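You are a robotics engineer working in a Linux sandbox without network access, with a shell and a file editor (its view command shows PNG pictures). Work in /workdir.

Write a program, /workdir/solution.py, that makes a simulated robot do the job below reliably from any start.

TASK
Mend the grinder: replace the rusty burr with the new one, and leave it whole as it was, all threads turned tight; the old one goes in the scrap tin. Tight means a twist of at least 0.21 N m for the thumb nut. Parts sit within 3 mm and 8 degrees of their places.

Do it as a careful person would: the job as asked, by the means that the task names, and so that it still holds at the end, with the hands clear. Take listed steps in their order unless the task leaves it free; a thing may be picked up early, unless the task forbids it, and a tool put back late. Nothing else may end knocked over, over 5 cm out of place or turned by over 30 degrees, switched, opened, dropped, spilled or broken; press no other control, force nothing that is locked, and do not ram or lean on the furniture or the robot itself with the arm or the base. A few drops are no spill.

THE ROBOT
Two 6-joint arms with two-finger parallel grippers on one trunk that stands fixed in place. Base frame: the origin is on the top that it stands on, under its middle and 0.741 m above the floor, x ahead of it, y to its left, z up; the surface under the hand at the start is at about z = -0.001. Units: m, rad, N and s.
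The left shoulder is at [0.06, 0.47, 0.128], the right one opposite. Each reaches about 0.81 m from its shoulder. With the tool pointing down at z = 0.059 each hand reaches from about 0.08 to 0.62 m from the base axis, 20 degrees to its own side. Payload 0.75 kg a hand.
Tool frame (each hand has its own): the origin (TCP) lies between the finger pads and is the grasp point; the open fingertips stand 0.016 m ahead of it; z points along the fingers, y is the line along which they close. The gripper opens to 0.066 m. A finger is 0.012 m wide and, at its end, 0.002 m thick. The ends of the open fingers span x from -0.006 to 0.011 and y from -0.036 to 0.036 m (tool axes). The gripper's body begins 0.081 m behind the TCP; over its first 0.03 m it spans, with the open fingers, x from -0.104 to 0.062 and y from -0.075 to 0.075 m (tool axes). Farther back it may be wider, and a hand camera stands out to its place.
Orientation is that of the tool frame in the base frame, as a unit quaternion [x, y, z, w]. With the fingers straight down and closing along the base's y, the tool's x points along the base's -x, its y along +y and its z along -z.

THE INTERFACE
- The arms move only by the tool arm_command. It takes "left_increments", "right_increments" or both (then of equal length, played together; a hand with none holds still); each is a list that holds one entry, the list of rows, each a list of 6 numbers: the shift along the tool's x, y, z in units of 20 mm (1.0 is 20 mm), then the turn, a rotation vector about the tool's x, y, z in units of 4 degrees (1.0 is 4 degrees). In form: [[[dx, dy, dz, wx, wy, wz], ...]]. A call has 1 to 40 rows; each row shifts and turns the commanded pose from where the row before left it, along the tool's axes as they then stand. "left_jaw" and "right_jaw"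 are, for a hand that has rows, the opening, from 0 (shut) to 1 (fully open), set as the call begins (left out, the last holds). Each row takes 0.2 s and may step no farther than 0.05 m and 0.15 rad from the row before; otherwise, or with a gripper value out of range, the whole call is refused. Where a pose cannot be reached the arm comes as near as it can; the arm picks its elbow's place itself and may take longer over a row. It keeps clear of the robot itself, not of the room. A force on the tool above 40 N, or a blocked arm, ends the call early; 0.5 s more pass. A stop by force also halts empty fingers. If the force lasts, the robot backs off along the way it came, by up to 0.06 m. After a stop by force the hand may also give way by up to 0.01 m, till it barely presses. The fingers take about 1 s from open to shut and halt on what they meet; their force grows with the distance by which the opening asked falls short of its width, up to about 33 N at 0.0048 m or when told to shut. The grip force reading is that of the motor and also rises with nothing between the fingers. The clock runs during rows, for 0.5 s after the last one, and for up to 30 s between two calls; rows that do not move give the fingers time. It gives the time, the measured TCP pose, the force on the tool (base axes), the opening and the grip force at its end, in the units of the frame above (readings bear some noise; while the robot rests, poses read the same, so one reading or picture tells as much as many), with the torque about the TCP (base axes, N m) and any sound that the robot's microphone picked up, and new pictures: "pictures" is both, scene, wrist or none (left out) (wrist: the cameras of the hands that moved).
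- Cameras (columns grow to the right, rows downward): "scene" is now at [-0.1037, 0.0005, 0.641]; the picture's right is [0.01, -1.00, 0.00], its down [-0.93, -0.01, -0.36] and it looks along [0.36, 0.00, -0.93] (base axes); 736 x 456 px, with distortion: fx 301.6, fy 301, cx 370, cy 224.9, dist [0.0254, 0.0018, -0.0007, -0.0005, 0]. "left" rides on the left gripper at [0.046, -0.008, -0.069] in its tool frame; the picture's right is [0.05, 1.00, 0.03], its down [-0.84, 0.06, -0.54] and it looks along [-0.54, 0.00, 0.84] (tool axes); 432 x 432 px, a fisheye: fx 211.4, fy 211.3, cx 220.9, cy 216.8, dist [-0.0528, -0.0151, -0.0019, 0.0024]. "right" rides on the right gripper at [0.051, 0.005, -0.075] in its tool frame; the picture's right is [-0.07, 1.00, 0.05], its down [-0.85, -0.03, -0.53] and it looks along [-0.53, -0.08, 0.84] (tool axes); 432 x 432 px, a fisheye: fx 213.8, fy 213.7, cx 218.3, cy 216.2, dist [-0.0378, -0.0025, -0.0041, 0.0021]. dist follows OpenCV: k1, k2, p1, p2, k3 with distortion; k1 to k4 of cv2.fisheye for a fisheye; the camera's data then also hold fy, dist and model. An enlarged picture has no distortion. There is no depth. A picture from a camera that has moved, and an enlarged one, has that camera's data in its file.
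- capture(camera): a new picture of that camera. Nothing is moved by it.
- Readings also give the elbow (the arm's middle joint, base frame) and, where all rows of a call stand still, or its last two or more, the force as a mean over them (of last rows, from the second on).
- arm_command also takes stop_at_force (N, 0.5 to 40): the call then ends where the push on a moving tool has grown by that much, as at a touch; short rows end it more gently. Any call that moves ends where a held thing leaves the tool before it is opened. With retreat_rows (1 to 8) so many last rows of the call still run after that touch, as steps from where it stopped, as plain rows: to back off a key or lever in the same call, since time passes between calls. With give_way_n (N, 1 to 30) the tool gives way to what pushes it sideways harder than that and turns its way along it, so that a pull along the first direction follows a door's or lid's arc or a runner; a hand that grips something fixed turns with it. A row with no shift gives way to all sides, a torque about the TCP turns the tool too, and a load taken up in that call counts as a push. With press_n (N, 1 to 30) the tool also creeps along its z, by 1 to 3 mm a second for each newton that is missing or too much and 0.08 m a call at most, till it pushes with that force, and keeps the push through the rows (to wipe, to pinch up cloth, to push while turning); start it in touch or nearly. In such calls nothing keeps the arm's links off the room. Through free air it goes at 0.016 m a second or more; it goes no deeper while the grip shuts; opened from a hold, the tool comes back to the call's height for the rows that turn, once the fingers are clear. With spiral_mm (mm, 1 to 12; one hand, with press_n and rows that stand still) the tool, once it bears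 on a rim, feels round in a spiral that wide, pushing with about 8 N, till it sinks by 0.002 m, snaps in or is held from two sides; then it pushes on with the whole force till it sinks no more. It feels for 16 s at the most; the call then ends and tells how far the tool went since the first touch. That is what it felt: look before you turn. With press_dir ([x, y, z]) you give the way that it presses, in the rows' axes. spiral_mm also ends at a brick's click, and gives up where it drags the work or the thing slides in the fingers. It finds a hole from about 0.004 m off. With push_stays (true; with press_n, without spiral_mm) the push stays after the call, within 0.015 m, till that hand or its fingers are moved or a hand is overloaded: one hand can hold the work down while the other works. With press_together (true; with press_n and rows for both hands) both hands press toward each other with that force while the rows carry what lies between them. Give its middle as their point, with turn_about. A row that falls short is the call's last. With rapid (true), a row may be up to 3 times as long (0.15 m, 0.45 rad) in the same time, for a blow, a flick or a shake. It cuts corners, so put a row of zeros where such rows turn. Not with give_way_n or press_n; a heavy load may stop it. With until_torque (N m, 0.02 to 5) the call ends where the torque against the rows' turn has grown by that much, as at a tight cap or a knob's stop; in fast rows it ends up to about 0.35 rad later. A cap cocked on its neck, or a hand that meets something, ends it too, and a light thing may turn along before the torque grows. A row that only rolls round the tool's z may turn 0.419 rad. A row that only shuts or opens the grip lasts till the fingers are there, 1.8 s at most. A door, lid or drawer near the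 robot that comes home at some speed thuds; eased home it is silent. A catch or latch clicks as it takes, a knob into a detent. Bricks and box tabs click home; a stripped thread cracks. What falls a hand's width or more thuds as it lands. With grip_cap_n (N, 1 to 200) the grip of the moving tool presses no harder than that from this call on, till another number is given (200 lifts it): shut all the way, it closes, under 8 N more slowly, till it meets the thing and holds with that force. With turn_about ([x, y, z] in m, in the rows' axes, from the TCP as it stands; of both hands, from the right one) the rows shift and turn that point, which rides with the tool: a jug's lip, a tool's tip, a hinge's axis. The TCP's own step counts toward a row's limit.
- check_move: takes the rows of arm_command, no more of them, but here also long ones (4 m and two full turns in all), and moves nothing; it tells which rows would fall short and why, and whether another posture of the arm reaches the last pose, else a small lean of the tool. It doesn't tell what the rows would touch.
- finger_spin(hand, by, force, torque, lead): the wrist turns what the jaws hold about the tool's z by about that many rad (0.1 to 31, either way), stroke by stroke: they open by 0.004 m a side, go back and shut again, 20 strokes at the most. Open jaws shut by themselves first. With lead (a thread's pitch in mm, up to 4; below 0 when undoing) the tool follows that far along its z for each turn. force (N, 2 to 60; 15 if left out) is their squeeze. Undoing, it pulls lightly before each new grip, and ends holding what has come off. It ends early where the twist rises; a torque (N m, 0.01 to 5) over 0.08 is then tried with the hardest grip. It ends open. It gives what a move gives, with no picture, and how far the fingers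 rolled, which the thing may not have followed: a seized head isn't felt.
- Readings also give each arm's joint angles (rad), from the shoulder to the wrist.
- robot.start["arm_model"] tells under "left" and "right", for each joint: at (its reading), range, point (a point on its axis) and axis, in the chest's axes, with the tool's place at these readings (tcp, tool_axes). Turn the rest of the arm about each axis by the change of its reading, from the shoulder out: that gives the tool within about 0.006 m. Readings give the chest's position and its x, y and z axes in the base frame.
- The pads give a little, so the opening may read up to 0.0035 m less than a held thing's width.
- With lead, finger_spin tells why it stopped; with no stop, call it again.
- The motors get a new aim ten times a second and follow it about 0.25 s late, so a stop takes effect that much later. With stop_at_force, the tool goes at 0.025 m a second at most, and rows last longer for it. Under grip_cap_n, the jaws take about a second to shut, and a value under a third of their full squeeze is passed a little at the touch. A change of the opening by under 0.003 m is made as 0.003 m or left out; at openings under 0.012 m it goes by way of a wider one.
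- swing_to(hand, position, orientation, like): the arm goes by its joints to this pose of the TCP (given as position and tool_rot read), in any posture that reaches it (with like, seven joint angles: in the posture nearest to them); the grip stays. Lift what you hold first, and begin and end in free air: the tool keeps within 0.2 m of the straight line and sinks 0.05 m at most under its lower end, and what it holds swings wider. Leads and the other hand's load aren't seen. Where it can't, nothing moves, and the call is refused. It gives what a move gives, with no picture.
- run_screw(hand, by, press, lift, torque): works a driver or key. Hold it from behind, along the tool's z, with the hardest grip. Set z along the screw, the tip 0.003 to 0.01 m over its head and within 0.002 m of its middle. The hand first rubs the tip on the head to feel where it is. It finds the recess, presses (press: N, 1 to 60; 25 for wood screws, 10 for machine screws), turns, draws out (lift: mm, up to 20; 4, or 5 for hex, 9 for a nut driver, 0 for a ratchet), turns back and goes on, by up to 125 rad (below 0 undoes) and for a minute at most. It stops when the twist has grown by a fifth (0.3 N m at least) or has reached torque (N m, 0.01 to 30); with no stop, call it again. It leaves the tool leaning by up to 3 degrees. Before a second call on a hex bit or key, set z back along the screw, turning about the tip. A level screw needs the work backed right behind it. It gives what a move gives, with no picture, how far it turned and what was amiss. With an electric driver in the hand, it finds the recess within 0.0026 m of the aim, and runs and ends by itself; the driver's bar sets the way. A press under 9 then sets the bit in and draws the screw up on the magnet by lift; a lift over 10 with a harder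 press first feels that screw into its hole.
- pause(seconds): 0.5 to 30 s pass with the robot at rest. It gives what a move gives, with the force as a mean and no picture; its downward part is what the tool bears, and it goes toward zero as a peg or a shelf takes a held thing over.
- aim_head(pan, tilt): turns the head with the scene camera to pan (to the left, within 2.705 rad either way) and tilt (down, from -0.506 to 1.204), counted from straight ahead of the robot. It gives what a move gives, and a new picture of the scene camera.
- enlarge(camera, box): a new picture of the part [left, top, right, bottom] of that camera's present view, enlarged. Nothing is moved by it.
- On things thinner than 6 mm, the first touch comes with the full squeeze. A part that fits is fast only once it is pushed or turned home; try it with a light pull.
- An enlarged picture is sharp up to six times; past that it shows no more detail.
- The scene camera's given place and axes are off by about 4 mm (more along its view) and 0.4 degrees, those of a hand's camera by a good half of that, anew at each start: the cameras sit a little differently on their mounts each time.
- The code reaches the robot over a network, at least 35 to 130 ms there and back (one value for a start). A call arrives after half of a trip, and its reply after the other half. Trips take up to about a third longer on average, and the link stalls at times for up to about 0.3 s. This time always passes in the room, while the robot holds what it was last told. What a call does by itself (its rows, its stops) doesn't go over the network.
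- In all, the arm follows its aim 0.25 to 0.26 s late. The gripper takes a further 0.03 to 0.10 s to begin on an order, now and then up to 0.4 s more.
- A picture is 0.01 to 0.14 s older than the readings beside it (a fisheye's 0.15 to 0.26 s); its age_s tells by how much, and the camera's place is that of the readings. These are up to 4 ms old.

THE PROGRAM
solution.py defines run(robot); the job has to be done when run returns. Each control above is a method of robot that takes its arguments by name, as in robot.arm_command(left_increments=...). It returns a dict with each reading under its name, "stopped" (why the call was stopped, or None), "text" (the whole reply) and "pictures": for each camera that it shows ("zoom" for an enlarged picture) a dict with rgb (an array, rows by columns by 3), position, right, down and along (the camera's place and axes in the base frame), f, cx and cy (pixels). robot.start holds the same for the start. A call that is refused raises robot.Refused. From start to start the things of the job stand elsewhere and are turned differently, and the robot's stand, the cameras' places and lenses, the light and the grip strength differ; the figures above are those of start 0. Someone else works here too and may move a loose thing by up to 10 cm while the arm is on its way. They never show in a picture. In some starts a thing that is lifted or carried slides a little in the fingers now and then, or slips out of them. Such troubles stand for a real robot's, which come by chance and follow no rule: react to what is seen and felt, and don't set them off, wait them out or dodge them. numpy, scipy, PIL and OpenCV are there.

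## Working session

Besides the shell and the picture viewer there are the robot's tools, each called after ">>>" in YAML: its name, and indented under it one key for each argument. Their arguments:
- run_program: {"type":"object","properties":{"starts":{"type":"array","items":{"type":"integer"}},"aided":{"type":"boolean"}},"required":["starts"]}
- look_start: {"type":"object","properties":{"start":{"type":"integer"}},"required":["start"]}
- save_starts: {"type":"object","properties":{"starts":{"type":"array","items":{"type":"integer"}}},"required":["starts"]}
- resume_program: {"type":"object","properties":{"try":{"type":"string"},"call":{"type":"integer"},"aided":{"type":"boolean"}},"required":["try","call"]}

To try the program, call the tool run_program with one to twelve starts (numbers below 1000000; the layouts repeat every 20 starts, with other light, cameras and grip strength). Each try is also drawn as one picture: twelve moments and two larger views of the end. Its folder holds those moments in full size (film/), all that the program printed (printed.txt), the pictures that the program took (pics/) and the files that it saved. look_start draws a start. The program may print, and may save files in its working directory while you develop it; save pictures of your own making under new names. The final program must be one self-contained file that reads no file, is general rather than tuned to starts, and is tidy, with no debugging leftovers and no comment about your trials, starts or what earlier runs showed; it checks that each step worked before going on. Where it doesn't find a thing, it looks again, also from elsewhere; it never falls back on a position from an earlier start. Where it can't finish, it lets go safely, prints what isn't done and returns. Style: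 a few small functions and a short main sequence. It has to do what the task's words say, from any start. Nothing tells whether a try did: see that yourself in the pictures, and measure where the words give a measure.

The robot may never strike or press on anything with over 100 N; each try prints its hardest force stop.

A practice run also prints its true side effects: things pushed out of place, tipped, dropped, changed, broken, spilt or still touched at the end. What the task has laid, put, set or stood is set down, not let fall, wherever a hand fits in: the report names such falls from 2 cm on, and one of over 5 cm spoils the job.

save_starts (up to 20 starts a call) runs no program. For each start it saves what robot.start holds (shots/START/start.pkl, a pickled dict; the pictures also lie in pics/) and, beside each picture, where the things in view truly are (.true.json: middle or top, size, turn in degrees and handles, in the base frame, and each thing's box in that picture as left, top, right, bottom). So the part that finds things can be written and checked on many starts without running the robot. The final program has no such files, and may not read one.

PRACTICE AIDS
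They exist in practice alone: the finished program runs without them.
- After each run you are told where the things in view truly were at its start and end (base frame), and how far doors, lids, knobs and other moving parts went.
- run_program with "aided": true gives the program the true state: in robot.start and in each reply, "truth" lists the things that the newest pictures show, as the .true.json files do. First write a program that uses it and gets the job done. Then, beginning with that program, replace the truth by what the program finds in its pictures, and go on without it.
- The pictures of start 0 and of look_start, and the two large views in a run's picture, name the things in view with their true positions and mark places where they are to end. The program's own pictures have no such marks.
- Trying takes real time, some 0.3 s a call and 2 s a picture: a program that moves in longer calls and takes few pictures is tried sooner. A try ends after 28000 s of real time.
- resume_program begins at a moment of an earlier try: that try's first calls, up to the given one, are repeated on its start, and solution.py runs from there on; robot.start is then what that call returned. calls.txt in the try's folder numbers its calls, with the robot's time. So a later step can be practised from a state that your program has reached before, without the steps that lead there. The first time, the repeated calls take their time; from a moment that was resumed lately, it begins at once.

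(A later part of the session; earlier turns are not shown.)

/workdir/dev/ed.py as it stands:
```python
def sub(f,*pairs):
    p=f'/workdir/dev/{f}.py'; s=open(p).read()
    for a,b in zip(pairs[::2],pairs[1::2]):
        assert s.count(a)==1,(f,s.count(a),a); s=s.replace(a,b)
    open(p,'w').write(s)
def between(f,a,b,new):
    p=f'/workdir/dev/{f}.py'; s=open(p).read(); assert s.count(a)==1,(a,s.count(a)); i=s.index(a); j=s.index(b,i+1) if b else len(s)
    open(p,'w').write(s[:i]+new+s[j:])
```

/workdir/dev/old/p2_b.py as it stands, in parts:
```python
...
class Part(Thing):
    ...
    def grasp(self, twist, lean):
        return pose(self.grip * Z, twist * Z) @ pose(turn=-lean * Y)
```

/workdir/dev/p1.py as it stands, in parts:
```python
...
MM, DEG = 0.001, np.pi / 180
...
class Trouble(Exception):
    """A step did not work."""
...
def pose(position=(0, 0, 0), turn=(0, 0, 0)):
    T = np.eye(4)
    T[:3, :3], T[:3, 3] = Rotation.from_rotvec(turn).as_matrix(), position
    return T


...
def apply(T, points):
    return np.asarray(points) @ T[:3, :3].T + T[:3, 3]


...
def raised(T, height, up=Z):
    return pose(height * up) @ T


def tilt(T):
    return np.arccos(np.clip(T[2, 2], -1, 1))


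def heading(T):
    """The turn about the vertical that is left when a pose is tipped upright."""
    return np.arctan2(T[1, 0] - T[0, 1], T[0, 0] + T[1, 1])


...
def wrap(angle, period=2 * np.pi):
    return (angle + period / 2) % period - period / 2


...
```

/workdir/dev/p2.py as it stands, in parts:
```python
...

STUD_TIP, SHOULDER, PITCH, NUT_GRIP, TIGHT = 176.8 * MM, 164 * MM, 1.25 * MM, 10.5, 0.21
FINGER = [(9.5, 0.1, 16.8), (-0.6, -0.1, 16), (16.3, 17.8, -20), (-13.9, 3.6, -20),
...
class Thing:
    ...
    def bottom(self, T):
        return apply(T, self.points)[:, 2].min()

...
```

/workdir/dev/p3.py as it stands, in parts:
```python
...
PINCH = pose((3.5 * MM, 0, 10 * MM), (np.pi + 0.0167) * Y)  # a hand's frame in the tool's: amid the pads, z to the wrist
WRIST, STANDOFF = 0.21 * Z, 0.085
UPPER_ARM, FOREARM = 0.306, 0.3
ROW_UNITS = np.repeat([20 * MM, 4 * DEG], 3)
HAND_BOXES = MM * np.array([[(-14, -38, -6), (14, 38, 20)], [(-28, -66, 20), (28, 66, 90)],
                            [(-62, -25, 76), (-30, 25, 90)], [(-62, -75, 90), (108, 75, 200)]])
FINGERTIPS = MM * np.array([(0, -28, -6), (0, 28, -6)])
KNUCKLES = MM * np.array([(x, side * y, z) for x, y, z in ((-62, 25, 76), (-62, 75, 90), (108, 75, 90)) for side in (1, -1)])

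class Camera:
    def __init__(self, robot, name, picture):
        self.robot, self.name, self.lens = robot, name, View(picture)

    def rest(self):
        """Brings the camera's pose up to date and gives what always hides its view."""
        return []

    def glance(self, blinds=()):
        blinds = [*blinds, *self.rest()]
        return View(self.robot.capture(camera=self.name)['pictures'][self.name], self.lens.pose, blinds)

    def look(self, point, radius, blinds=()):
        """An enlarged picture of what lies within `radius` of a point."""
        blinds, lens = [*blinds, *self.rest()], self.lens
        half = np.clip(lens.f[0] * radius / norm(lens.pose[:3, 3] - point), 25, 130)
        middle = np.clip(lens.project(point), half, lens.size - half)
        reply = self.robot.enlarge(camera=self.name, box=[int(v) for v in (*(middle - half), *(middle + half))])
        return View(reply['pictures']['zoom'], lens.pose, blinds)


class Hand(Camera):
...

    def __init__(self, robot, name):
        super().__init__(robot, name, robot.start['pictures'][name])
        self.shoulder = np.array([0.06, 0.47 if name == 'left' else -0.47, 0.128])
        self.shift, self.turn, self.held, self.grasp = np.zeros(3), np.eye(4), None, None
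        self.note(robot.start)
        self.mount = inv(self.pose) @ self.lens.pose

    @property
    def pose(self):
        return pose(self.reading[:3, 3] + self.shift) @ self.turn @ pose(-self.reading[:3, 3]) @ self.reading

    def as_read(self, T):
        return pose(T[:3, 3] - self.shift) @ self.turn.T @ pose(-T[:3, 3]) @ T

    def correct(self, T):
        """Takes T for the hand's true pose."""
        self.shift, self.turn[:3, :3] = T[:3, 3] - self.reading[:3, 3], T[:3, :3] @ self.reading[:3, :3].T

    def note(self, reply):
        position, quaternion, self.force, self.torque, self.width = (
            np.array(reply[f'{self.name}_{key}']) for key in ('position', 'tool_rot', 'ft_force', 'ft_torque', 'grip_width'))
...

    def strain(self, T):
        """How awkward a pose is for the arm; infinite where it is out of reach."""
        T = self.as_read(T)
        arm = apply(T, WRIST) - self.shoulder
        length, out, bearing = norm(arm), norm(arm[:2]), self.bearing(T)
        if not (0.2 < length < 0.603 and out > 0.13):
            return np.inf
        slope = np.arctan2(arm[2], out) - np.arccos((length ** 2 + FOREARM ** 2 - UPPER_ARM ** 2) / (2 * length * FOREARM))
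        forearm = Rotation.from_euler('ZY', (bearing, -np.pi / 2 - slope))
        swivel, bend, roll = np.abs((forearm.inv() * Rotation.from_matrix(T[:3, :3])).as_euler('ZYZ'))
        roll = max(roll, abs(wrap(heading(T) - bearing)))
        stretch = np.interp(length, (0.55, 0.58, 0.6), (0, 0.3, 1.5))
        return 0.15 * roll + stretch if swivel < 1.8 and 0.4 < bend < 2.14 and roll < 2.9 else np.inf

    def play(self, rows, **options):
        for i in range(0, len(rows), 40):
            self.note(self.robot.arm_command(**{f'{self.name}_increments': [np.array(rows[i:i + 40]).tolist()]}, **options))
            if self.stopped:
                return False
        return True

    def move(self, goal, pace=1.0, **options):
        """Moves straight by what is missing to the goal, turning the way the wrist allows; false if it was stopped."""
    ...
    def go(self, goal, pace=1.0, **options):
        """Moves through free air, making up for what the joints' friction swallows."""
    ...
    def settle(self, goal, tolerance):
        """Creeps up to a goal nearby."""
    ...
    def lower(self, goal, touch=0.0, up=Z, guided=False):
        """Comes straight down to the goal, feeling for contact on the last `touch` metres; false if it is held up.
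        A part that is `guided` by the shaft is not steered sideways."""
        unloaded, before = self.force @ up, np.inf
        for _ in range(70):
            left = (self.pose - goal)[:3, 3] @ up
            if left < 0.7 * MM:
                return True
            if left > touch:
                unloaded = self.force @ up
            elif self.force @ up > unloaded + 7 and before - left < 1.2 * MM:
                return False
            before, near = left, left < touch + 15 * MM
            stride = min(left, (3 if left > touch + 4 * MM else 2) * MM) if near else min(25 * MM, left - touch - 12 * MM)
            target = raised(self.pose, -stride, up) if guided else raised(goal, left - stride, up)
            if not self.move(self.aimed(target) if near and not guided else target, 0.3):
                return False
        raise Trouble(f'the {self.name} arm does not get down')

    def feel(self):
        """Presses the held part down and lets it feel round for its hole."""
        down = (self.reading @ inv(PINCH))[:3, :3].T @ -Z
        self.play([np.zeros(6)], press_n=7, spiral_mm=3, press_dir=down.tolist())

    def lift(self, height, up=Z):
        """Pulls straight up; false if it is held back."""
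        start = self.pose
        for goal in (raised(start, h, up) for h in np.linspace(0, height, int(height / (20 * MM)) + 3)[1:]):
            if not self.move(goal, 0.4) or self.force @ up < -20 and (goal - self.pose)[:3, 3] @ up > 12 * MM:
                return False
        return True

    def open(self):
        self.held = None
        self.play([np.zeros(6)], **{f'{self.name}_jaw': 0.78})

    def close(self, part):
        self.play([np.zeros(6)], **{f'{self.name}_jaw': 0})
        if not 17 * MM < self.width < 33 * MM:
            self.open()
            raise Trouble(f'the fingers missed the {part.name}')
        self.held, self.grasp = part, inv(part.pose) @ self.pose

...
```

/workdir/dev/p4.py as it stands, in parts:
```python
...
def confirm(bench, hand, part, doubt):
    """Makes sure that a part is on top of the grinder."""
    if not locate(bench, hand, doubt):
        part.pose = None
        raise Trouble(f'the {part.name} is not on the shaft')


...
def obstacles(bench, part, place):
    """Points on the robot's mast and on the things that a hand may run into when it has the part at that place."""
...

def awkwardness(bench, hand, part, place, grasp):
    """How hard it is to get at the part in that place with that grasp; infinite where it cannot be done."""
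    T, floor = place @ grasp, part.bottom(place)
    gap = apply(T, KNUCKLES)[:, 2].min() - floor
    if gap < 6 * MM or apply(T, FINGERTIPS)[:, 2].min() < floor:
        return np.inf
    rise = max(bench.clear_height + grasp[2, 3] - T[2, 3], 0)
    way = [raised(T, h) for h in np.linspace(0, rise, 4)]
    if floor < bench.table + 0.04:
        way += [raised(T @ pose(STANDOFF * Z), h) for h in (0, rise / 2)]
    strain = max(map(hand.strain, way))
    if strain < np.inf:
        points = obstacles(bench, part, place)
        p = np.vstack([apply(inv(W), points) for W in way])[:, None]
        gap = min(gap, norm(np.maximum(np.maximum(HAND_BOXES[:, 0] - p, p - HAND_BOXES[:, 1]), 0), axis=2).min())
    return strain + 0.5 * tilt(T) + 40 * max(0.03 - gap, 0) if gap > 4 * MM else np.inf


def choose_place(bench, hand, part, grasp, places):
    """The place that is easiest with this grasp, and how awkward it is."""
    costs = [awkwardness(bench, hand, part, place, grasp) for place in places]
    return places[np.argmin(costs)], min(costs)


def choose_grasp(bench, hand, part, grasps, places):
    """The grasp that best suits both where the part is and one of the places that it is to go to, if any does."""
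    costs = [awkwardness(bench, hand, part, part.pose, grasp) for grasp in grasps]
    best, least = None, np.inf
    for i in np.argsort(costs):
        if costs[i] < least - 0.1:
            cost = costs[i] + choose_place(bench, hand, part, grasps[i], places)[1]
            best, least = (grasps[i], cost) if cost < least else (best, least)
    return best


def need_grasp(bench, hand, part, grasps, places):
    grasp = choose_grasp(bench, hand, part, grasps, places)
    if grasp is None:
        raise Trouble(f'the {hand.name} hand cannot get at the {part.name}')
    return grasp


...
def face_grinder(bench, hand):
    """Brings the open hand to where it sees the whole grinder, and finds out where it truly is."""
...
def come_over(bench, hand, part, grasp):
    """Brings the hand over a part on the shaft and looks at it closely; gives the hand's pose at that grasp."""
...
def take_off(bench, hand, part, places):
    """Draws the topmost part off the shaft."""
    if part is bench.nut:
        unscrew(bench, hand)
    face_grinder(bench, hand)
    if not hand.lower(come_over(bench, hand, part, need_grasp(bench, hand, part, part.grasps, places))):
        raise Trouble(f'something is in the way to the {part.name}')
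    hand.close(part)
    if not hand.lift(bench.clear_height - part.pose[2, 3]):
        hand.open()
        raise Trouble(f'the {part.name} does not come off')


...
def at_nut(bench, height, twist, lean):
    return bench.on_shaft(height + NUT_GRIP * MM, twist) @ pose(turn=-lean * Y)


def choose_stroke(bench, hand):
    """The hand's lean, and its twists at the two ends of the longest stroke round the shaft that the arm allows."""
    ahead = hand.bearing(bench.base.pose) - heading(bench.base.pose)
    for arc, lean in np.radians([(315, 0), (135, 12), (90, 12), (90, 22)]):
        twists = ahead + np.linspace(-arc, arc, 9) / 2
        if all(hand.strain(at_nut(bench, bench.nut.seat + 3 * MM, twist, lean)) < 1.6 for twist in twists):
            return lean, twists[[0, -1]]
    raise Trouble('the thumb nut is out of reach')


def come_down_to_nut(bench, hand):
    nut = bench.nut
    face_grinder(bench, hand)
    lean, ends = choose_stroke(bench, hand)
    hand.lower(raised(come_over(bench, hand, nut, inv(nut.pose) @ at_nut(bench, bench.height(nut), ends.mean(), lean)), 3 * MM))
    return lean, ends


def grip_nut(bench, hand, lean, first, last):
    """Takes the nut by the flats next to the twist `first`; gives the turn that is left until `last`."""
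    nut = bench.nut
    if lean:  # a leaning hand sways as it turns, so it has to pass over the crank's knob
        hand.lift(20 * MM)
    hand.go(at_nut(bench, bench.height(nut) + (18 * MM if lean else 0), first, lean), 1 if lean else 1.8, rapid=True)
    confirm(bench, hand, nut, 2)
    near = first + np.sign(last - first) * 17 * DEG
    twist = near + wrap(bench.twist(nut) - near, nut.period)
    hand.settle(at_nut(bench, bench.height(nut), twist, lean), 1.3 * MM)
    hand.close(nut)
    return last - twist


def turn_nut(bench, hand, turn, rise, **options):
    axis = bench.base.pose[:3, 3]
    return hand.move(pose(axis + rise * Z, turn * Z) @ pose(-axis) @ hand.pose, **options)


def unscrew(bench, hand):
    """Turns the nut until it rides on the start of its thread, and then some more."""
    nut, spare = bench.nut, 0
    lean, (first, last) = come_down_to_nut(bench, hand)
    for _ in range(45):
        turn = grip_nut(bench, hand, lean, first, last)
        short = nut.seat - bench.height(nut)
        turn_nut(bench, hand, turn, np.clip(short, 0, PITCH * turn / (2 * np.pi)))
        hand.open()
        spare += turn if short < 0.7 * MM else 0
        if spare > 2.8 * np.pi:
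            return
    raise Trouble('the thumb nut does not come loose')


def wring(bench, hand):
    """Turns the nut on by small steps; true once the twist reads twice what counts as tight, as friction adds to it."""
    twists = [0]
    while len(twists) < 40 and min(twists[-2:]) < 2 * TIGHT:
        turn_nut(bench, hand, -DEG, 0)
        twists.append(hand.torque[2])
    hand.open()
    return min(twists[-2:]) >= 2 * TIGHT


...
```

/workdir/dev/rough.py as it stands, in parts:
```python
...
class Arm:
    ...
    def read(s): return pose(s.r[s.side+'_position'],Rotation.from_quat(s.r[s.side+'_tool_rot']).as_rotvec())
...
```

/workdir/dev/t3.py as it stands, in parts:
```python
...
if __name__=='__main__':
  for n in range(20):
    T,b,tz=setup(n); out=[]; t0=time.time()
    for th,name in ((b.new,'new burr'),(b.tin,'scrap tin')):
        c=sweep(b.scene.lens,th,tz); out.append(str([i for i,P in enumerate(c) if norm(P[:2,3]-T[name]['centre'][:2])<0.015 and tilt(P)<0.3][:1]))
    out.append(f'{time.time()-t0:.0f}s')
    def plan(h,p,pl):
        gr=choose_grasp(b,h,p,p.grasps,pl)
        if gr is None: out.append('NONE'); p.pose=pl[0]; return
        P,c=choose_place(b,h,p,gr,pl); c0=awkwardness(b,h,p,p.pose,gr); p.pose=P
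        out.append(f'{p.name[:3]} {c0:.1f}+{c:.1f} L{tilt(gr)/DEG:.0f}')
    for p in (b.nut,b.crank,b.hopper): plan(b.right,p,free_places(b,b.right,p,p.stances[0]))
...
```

View /workdir/dev/v1.png

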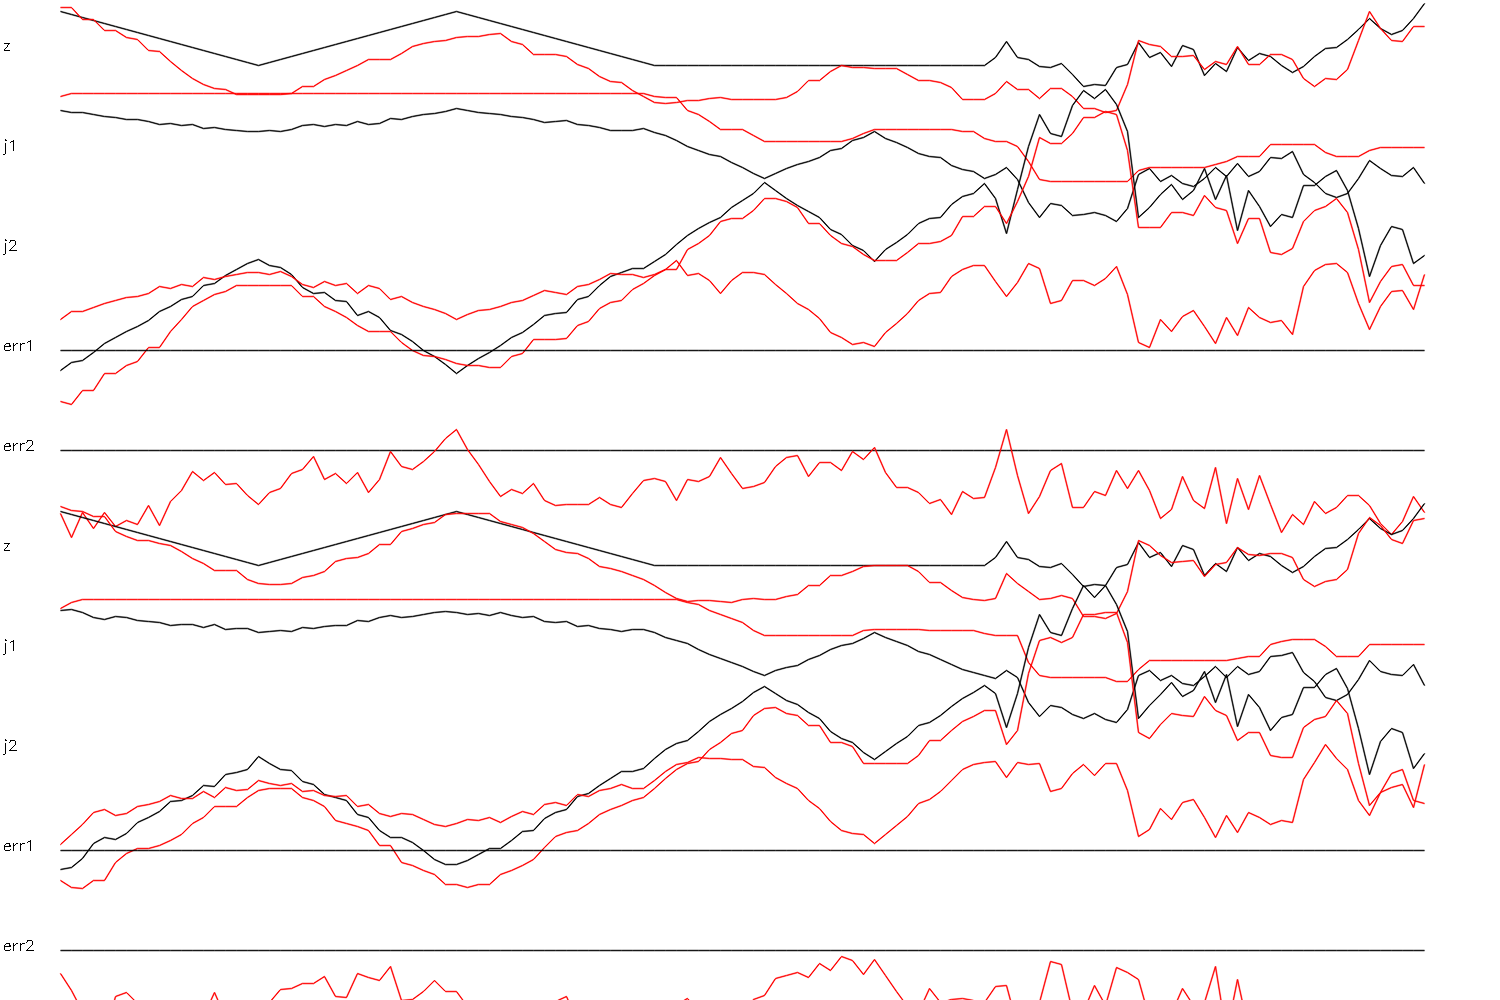

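```bash
cd /workdir/dev; python3 - <<'E'
from ed import *
between('p3','    def strain(self, T):','    def play(','''    def strain(self, T):
        """How awkward a pose is for the arm."""
        T = self.as_read(T)
        arm = apply(T, WRIST) - self.shoulder
        length, out, bearing = min(norm(arm), 0.605), norm(arm[:2]), self.bearing(T)
        slope = np.arctan2(arm[2], out) - np.arccos((length ** 2 + FOREARM ** 2 - UPPER_ARM ** 2) / (2 * length * FOREARM))
        forearm = Rotation.from_euler('ZY', (bearing, -np.pi / 2 - slope))
        swivel, bend, roll = np.abs((forearm.inv() * Rotation.from_matrix(T[:3, :3])).as_euler('ZYZ'))
        roll = max(roll, abs(wrap(heading(T) - bearing)))
        return (0.15 * roll + 10 * max(length - 0.54, 0) + beyond(max(0.2 - length, length - 0.582, 0.13 - out) / 0.018)
                + beyond(max(swivel - 1.8, 0.4 - bend, bend - 2.12, roll - 2.9) / 0.1))

''')
sub('p3','''class Camera:''','''def beyond(excess):
    """The cost of passing a limit by this share of its margin: no plan may do so, but what has come about may."""
    return 0 if excess < 0 else BARELY + excess if excess < 1 else np.inf


class Camera:''','UPPER_ARM, FOREARM = 0.306, 0.3','UPPER_ARM, FOREARM, BARELY = 0.306, 0.3, 100',
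'''    def open(self):''','''    def tug(self, height):
        """Pulls up lightly; true if the held part comes over that height."""
        for _ in range(8):
            if self.held.pose[2, 3] < height and self.force[2] > -14:
                self.move(raised(self.pose, 2.5 * MM))
        return self.held.pose[2, 3] >= height

    def open(self):''')
between('p4','def awkwardness','def choose_place','''def awkwardness(bench, hand, part, place, grasp):
    """How hard it is to get at the part in that place with that grasp."""
    T, floor = place @ grasp, part.bottom(place)
    gap = apply(T, KNUCKLES)[:, 2].min() - floor
    rise = max(bench.clear_height + grasp[2, 3] - T[2, 3], 0)
    way = [raised(T, h) for h in np.linspace(0, rise, 4)]
    if floor < bench.table + 0.04:
        way += [raised(T @ pose(STANDOFF * Z), h) for h in (0, rise / 2)]
    cost = 0.5 * tilt(T) + beyond((floor - apply(T, FINGERTIPS)[:, 2].min()) / (8 * MM))
    for W in way:
        cost += hand.strain(W)
        if cost == np.inf:
            return cost
    points = obstacles(bench, part, place)
    p = np.vstack([apply(inv(W), points) for W in way])[:, None]
    gap = min(gap, norm(np.maximum(np.maximum(HAND_BOXES[:, 0] - p, p - HAND_BOXES[:, 1]), 0), axis=2).min())
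    return cost + 40 * max(0.03 - gap, 0) + beyond((5 * MM - gap) / (7 * MM))


''')
sub('p4','best, least = None, np.inf','best, least = None, BARELY',
'''        unscrew(bench, hand)
    face_grinder(bench, hand)
    if not hand.lower(come_over(bench, hand, part, need_grasp(bench, hand, part, part.grasps, places))):
        raise Trouble(f'something is in the way to the {part.name}')
    hand.close(part)
''','''        unscrew(bench, hand)
    else:
        face_grinder(bench, hand)
        if not hand.lower(come_over(bench, hand, part, need_grasp(bench, hand, part, part.grasps, places))):
            raise Trouble(f'something is in the way to the {part.name}')
        hand.close(part)
''',
'bench.nut.seat + 3 * MM, twist, lean)) < 1.6','bench.nut.seat + 12 * MM, twist, lean)) < BARELY',
'(90, 22)]','(90, 22), (45, 30)]')
between('p4','def grip_nut','def wring','''def grip_nut(bench, hand, lean, first, last):
    """Takes the nut by the flats next to the twist `first`; gives the turn that is left until `last`."""
    nut, over = bench.nut, (18 if lean else 3) * MM
    if lean:  # a leaning hand sways as it turns, so it has to pass over the crank's knob
        hand.lift(over)
    hand.go(at_nut(bench, bench.height(nut) + over, first, lean), 1 if lean else 1.8, rapid=True)
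    near = first + np.sign(last - first) * 17 * DEG
    for _ in range(4):
        confirm(bench, hand, nut, 2)
        twist = near + wrap(bench.twist(nut) - near, nut.period)
        hand.lower(at_nut(bench, bench.height(nut) + 3 * MM, twist, lean))
        hand.settle(at_nut(bench, bench.height(nut), twist, lean), 1.3 * MM)
        hand.close(nut)
        if 7.5 * MM < hand.grasp[2, 3] < 16 * MM:
            return last - twist
        hand.open()
    raise Trouble('the fingers get no good hold of the thumb nut')


def turn_nut(bench, hand, turn, **options):
    axis = bench.base.pose[:3, 3]
    return hand.move(pose(axis + LEAD * turn * Z, turn * Z) @ pose(-axis) @ hand.pose, **options)


def unscrew(bench, hand):
    """Turns the nut until it comes away at a light pull."""
    nut = bench.nut
    lean, (first, last) = come_down_to_nut(bench, hand)
    for _ in range(70):
        turn = grip_nut(bench, hand, lean, first, last)
        height = nut.pose[2, 3] + LEAD * turn
        turn_nut(bench, hand, turn)
        if height > bench.table + nut.seat - 2 * MM and hand.tug(height + 2.5 * MM):
            return
        hand.open()
    raise Trouble('the thumb nut does not come loose')


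def run_down(bench, hand, turn):
    """Screws the nut on by that turn, pressing lightly until its thread has taken; false if it gets stiff."""
    height = bench.height(bench.nut)
    options = dict(press_n=1, press_dir=hand.down) if height > bench.nut.seat - 1.5 * MM else {}
    free = turn_nut(bench, hand, turn, pace=0.4 if height < SHOULDER + 2.5 * MM else 1, until_torque=0.15, **options)
    if bench.height(bench.nut) > bench.nut.seat + 4 * MM:
        raise Trouble('the thumb nut has come off its thread')
    hand.open()
    return free


''')
sub('p4','turn_nut(bench, hand, -DEG, 0)','turn_nut(bench, hand, -DEG)',
'''    for _ in range(45):
        turn = grip_nut(bench, hand, lean, first, last)
        pace = 0.4 if bench.height(nut) < SHOULDER + 2 * PITCH else 1
        free = turn_nut(bench, hand, turn, PITCH * turn / (2 * np.pi), pace=pace, until_torque=0.15)
        hand.open()
        if not free:
''','''    for _ in range(70):
        if not run_down(bench, hand, grip_nut(bench, hand, lean, first, last)):
''')
sub('p2','STUD_TIP, SHOULDER, PITCH, NUT_GRIP, TIGHT = 176.8 * MM, 164 * MM, 1.25 * MM, 10.5, 0.21','STUD_TIP, SHOULDER, LEAD, NUT_GRIP, TIGHT = 176.8 * MM, 164 * MM, 1.25 * MM / (2 * np.pi), 11, 0.21')
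sub('p3','''        down = (self.reading @ inv(PINCH))[:3, :3].T @ -Z
        self.play([np.zeros(6)], press_n=7, spiral_mm=3, press_dir=down.tolist())''','''        self.play([np.zeros(6)], press_n=7, spiral_mm=3, press_dir=self.down)''',
'''    def as_read(self, T):''','''    @property
    def down(self):
        """The way down, in the tool's axes."""
        return (-(self.pose @ inv(PINCH))[2, :3]).tolist()

    def as_read(self, T):''')
E
./mk.sh p1.py p2.py p3.py p4.py log.py
python3 - <<'E'
s=open('t3.py').read()
i=s.index("    for th,name"); j=s.index("    def plan")
s=s[:i]+"    l,e=choose_stroke(b,b.right); out.append(f'{l/DEG:.0f}/{(e[1]-e[0])/DEG:.0f}')\n"+s[j:]
open('t3.py','w').write(s.replace('for n in range(20):','for n in range(int(sys.argv[1]),20,2):').replace("{p.name[:3]} {c0:.1f}+{c:.1f} L","{c0+c:.1f}L"))
E
export OMP_NUM_THREADS=1; python3 t3.py 0 > o1.txt & python3 t3.py 1; wait; cat o1.txt
```

```text
1|0/315|0.3L0|0.0L0|0.2L0|1.5L30|0.4L0|0.2L0|0.0L0|0.3L0|1s
3|0/315|0.2L0|0.2L0|0.2L0|2.1L40|1.1L20|0.2L0|0.2L0|0.2L0|1s
5|0/315|0.3L0|0.0L0|0.1L0|1.0L20|2.3L0|0.1L0|0.0L0|0.3L0|1s
7|0/315|0.5L0|0.3L0|0.4L10|2.5L40|1.9L20|0.4L10|0.3L0|0.5L0|1s
9|0/315|0.5L10|0.4L10|0.6L10|1.8L30|0.5L10|0.6L10|0.4L10|0.5L10|1s
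11|12/135|1.3L20|0.7L10|0.7L20|0.5L20|1.5L20|0.7L20|0.7L10|1.2L20|1s
13|0/315|1.3L10|0.3L10|0.5L20|0.4L10|1.5L20|0.5L20|0.3L10|1.3L10|1s
15|0/315|0.7L0|0.3L0|0.5L10|0.5L10|0.3L10|0.5L10|0.3L0|0.7L0|1s
17|12/135|0.9L20|0.6L10|0.8L20|0.1L0|1.3L20|0.8L20|0.6L10|0.9L20|1s
19|0/315|0.5L10|0.5L10|0.6L20|1.8L30|1.0L20|0.6L20|0.5L10|0.5L10|1s
0|0/315|1.0L20|0.3L10|0.6L20|0.4L0|1.0L20|0.6L20|0.3L10|1.0L20|1s
2|0/315|0.4L0|0.1L0|0.1L0|0.9L20|0.8L20|0.1L0|0.1L0|0.4L0|1s
4|0/315|1.1L0|0.1L0|0.2L0|1.0L20|0.9L20|0.2L0|0.1L0|1.1L0|1s
6|12/135|0.5L20|0.6L20|0.8L20|1.6L30|1.6L20|0.8L20|0.6L20|0.5L20|1s
8|12/90|0.5L20|0.7L20|1.0L20|0.8L20|1.6L20|1.0L20|0.7L20|0.5L20|1s
10|0/315|0.7L0|0.2L0|0.4L10|0.6L20|0.4L0|0.4L10|0.2L0|0.7L0|1s
12|0/315|1.4L20|0.3L10|0.6L10|0.3L10|0.2L10|0.6L10|0.3L10|1.4L20|1s
14|0/315|0.3L0|0.1L0|0.2L0|1.5L30|0.2L0|0.2L0|0.1L0|0.3L0|1s
16|12/90|0.8L20|0.8L20|1.0L20|1.8L30|1.6L20|1.0L20|0.8L20|0.8L20|1s
18|12/135|0.7L20|0.8L20|1.0L20|1.6L30|1.0L20|1.0L20|0.8L20|0.7L20|1s
```

```bash
cd /workdir/dev && wc -l p1.py p2.py p3.py p4.py log.py && cat p3.py
```

```text
  282 p1.py
   81 p2.py
  223 p3.py
  574 p4.py
   60 log.py
 1220 total


# ---------------------------------------------------------------- cameras and hands

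PINCH = pose((3.5 * MM, 0, 10 * MM), (np.pi + 0.0167) * Y)  # a hand's frame in the tool's: amid the pads, z to the wrist
WRIST, STANDOFF = 0.21 * Z, 0.085
UPPER_ARM, FOREARM, BARELY = 0.306, 0.3, 100
ROW_UNITS = np.repeat([20 * MM, 4 * DEG], 3)
HAND_BOXES = MM * np.array([[(-14, -38, -6), (14, 38, 20)], [(-28, -66, 20), (28, 66, 90)],
                            [(-62, -25, 76), (-30, 25, 90)], [(-62, -75, 90), (108, 75, 200)]])
FINGERTIPS = MM * np.array([(0, -28, -6), (0, 28, -6)])
KNUCKLES = MM * np.array([(x, side * y, z) for x, y, z in ((-62, 25, 76), (-62, 75, 90), (108, 75, 90)) for side in (1, -1)])


def beyond(excess):
    """The cost of passing a limit by this share of its margin: no plan may do so, but what has come about may."""
    return 0 if excess < 0 else BARELY + excess if excess < 1 else np.inf


class Camera:
    def __init__(self, robot, name, picture):
        self.robot, self.name, self.lens = robot, name, View(picture)

    def rest(self):
        """Brings the camera's pose up to date and gives what always hides its view."""
        return []

    def glance(self, blinds=()):
        blinds = [*blinds, *self.rest()]
        return View(self.robot.capture(camera=self.name)['pictures'][self.name], self.lens.pose, blinds)

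    def look(self, point, radius, blinds=()):
        """An enlarged picture of what lies within `radius` of a point."""
        blinds, lens = [*blinds, *self.rest()], self.lens
        half = np.clip(lens.f[0] * radius / norm(lens.pose[:3, 3] - point), 25, 130)
        middle = np.clip(lens.project(point), half, lens.size - half)
        reply = self.robot.enlarge(camera=self.name, box=[int(v) for v in (*(middle - half), *(middle + half))])
        return View(reply['pictures']['zoom'], lens.pose, blinds)


class Hand(Camera):
    """An arm with its gripper and camera. `pose` is the reading put right by `shift` and `turn`, which pictures give;
    `grasp` is the hand's pose in the frame of the part that it holds."""

    def __init__(self, robot, name):
        super().__init__(robot, name, robot.start['pictures'][name])
        self.shoulder = np.array([0.06, 0.47 if name == 'left' else -0.47, 0.128])
        self.shift, self.turn, self.held, self.grasp = np.zeros(3), np.eye(4), None, None
        self.note(robot.start)
        self.mount = inv(self.pose) @ self.lens.pose

    @property
    def pose(self):
        return pose(self.reading[:3, 3] + self.shift) @ self.turn @ pose(-self.reading[:3, 3]) @ self.reading

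    @property
    def down(self):
        """The way down, in the tool's axes."""
        return (-(self.pose @ inv(PINCH))[2, :3]).tolist()

    def as_read(self, T):
        return pose(T[:3, 3] - self.shift) @ self.turn.T @ pose(-T[:3, 3]) @ T

    def correct(self, T):
        """Takes T for the hand's true pose."""
        self.shift, self.turn[:3, :3] = T[:3, 3] - self.reading[:3, 3], T[:3, :3] @ self.reading[:3, :3].T

    def note(self, reply):
        position, quaternion, self.force, self.torque, self.width = (
            np.array(reply[f'{self.name}_{key}']) for key in ('position', 'tool_rot', 'ft_force', 'ft_torque', 'grip_width'))
        self.reading, self.stopped = pose(position, Rotation.from_quat(quaternion).as_rotvec()) @ PINCH, reply.get('stopped')
        part = self.held
        if part:
            part.pose = self.pose @ inv(self.grasp)
            if self.width < 15 * MM or 'left the tool' in (self.stopped or ''):
                self.held = part.pose = None
                raise Trouble(f'the {part.name} slipped out of the fingers')

    def rest(self):
        self.note(self.robot.pause(seconds=0.5))
        self.lens.pose = self.pose @ self.mount
        return [(fingers(self.width), self.pose @ inv(PINCH))]

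    def calibrate(self):
        """Finds from the fingers' outline how the camera truly sits."""
        view, tool = self.look(self.pose[:3, 3], 0.055), self.pose @ inv(PINCH)
        view.blinds = []
        (seen,), (share,) = fit(view, [fingers(self.width)], [tool], shared(view.pose, spread((2, 2, 4), 0.25), [tool]))
        if share > 0.6:
            self.mount = inv(seen @ PINCH) @ view.pose

    def bearing(self, T):
        """The way from the shoulder to the wrist."""
        x, y, _ = apply(T, WRIST) - self.shoulder
        return np.arctan2(y, x)

    def strain(self, T):
        """How awkward a pose is for the arm."""
        T = self.as_read(T)
        arm = apply(T, WRIST) - self.shoulder
        length, out, bearing = min(norm(arm), 0.605), norm(arm[:2]), self.bearing(T)
        slope = np.arctan2(arm[2], out) - np.arccos((length ** 2 + FOREARM ** 2 - UPPER_ARM ** 2) / (2 * length * FOREARM))
        forearm = Rotation.from_euler('ZY', (bearing, -np.pi / 2 - slope))
        swivel, bend, roll = np.abs((forearm.inv() * Rotation.from_matrix(T[:3, :3])).as_euler('ZYZ'))
        roll = max(roll, abs(wrap(heading(T) - bearing)))
        return (0.15 * roll + 10 * max(length - 0.54, 0) + beyond(max(0.2 - length, length - 0.582, 0.13 - out) / 0.018)
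                + beyond(max(swivel - 1.8, 0.4 - bend, bend - 2.12, roll - 2.9) / 0.1))

    def play(self, rows, **options):
        for i in range(0, len(rows), 40):
            self.note(self.robot.arm_command(**{f'{self.name}_increments': [np.array(rows[i:i + 40]).tolist()]}, **options))
            if self.stopped:
                return False
        return True

    def move(self, goal, pace=1.0, **options):
        """Moves straight by what is missing to the goal, turning the way the wrist allows; false if it was stopped."""
        start = self.pose
        headings = [self.bearing(T) + wrap(heading(T) - self.bearing(T)) for T in (start, goal)]
        shift, turn = (goal - start)[:3, 3], headings[1] - headings[0]
        tip = unstep(inv(pose(turn=turn * Z) @ start) @ goal)[3:]
        count = int(max(norm(shift) / 0.02, (abs(turn) + norm(tip)) / 0.14) / pace) + 1
        path = [self.as_read(pose(start[:3, 3] + t * shift, t * turn * Z) @ pose(-start[:3, 3]) @ start @ pose(turn=t * tip))
                @ inv(PINCH) for t in np.linspace(0, 1, count + 1)]
        return self.play([unstep(inv(a) @ b) / ROW_UNITS for a, b in zip(path, path[1:])], **options)

    def go(self, goal, pace=1.0, **options):
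        """Moves through free air, making up for what the joints' friction swallows."""
        for _ in range(3):
            if not self.move(goal, pace, **options):
                break
            if norm((goal - self.pose)[:3, 3]) < 10 * MM:
                return
        raise Trouble(f'the {self.name} arm does not get through')

    def travel(self, goal, height):
        """Goes to the goal by a way on which the hand and what it holds stay over that height."""
        height += self.grasp[2, 3] if self.held else 15 * MM
        up, over = (raised(T, max(height - T[2, 3], 0)) for T in (self.pose, goal))
        for T, pace in ((up, 0.7), (over, 1), (goal, 0.5)):
            if norm((T - self.pose)[:3, 3]) > 6 * MM or norm(T - self.pose) > 0.05:
                self.go(T, pace)

    def park(self):
        self.travel(pose(self.shoulder * Y + (0.27, 0, 0.31)), 0.21)

    def aimed(self, goal):
        """The goal, tipped a little so that the wrist can stay where it is: the big joints stick, the wrist's don't."""
        pivot = (goal @ inv(self.grasp) if self.held else goal)[:3, 3]
        slack = (apply(self.pose, WRIST) - apply(goal, WRIST)) * (1, 1, 0)
        tip = np.cross(Z, unit(slack) * min(norm(slack), 5 * MM)) / (apply(goal, WRIST) - pivot)[2]
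        return pose(pivot, tip) @ pose(-pivot) @ goal

    def settle(self, goal, tolerance):
        """Creeps up to a goal nearby."""
        for _ in range(6):
            coarse = norm(apply(self.pose, WRIST)[:2] - apply(goal, WRIST)[:2]) > 4 * MM
            target = goal if coarse else self.aimed(goal)
            miss = np.abs(target - self.pose)[:3, 3]
            if not coarse and norm(miss[:2]) < tolerance and miss[2] < 2 * MM and norm(target - self.pose) < 0.03:
                return
            self.move(target, 0.5)

    def lower(self, goal, touch=0.0, up=Z, guided=False):
        """Comes straight down to the goal, feeling for contact on the last `touch` metres; false if it is held up.
        A part that is `guided` by the shaft is not steered sideways."""
        unloaded, before = self.force @ up, np.inf
        for _ in range(70):
            left = (self.pose - goal)[:3, 3] @ up
            if left < 0.7 * MM:
                return True
            if left > touch:
                unloaded = self.force @ up
            elif self.force @ up > unloaded + 7 and before - left < 1.2 * MM:
                return False
            before, near = left, left < touch + 15 * MM
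            stride = min(left, (3 if left > touch + 4 * MM else 2) * MM) if near else min(25 * MM, left - touch - 12 * MM)
            target = raised(self.pose, -stride, up) if guided else raised(goal, left - stride, up)
            if not self.move(self.aimed(target) if near and not guided else target, 0.3):
                return False
        raise Trouble(f'the {self.name} arm does not get down')

    def feel(self):
        """Presses the held part down and lets it feel round for its hole."""
        self.play([np.zeros(6)], press_n=7, spiral_mm=3, press_dir=self.down)

    def lift(self, height, up=Z):
        """Pulls straight up; false if it is held back."""
        start = self.pose
        for goal in (raised(start, h, up) for h in np.linspace(0, height, int(height / (20 * MM)) + 3)[1:]):
            if not self.move(goal, 0.4) or self.force @ up < -20 and (goal - self.pose)[:3, 3] @ up > 12 * MM:
                return False
        return True

    def tug(self, height):
        """Pulls up lightly; true if the held part comes over that height."""
        for _ in range(8):
            if self.held.pose[2, 3] < height and self.force[2] > -14:
                self.move(raised(self.pose, 2.5 * MM))
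        return self.held.pose[2, 3] >= height

    def open(self):
        self.held = None
        self.play([np.zeros(6)], **{f'{self.name}_jaw': 0.78})

    def close(self, part):
        self.play([np.zeros(6)], **{f'{self.name}_jaw': 0})
        if not 17 * MM < self.width < 33 * MM:
            self.open()
            raise Trouble(f'the fingers missed the {part.name}')
        self.held, self.grasp = part, inv(part.pose) @ self.pose

    def see_held(self):
        """Measures how the part sits in the fingers; false if it cannot be made out."""
        part = self.held
        view = self.look(apply(part.pose, self.grasp[:3, 3] * (1, 1, 0) + part.middle * Z), min(part.radius + 10 * MM, 55 * MM))
        for doubt in (1, 5):
            prior = shared(self.pose, doubt * spread((3, 1, 3), (2, 6, 6)), [part.pose])
            (seen,), (share,) = fit(view, [part.shape], [part.pose], prior)
            if share > 0.58:
                part.pose, self.grasp = seen, inv(seen) @ self.pose
                return True
        return False
```

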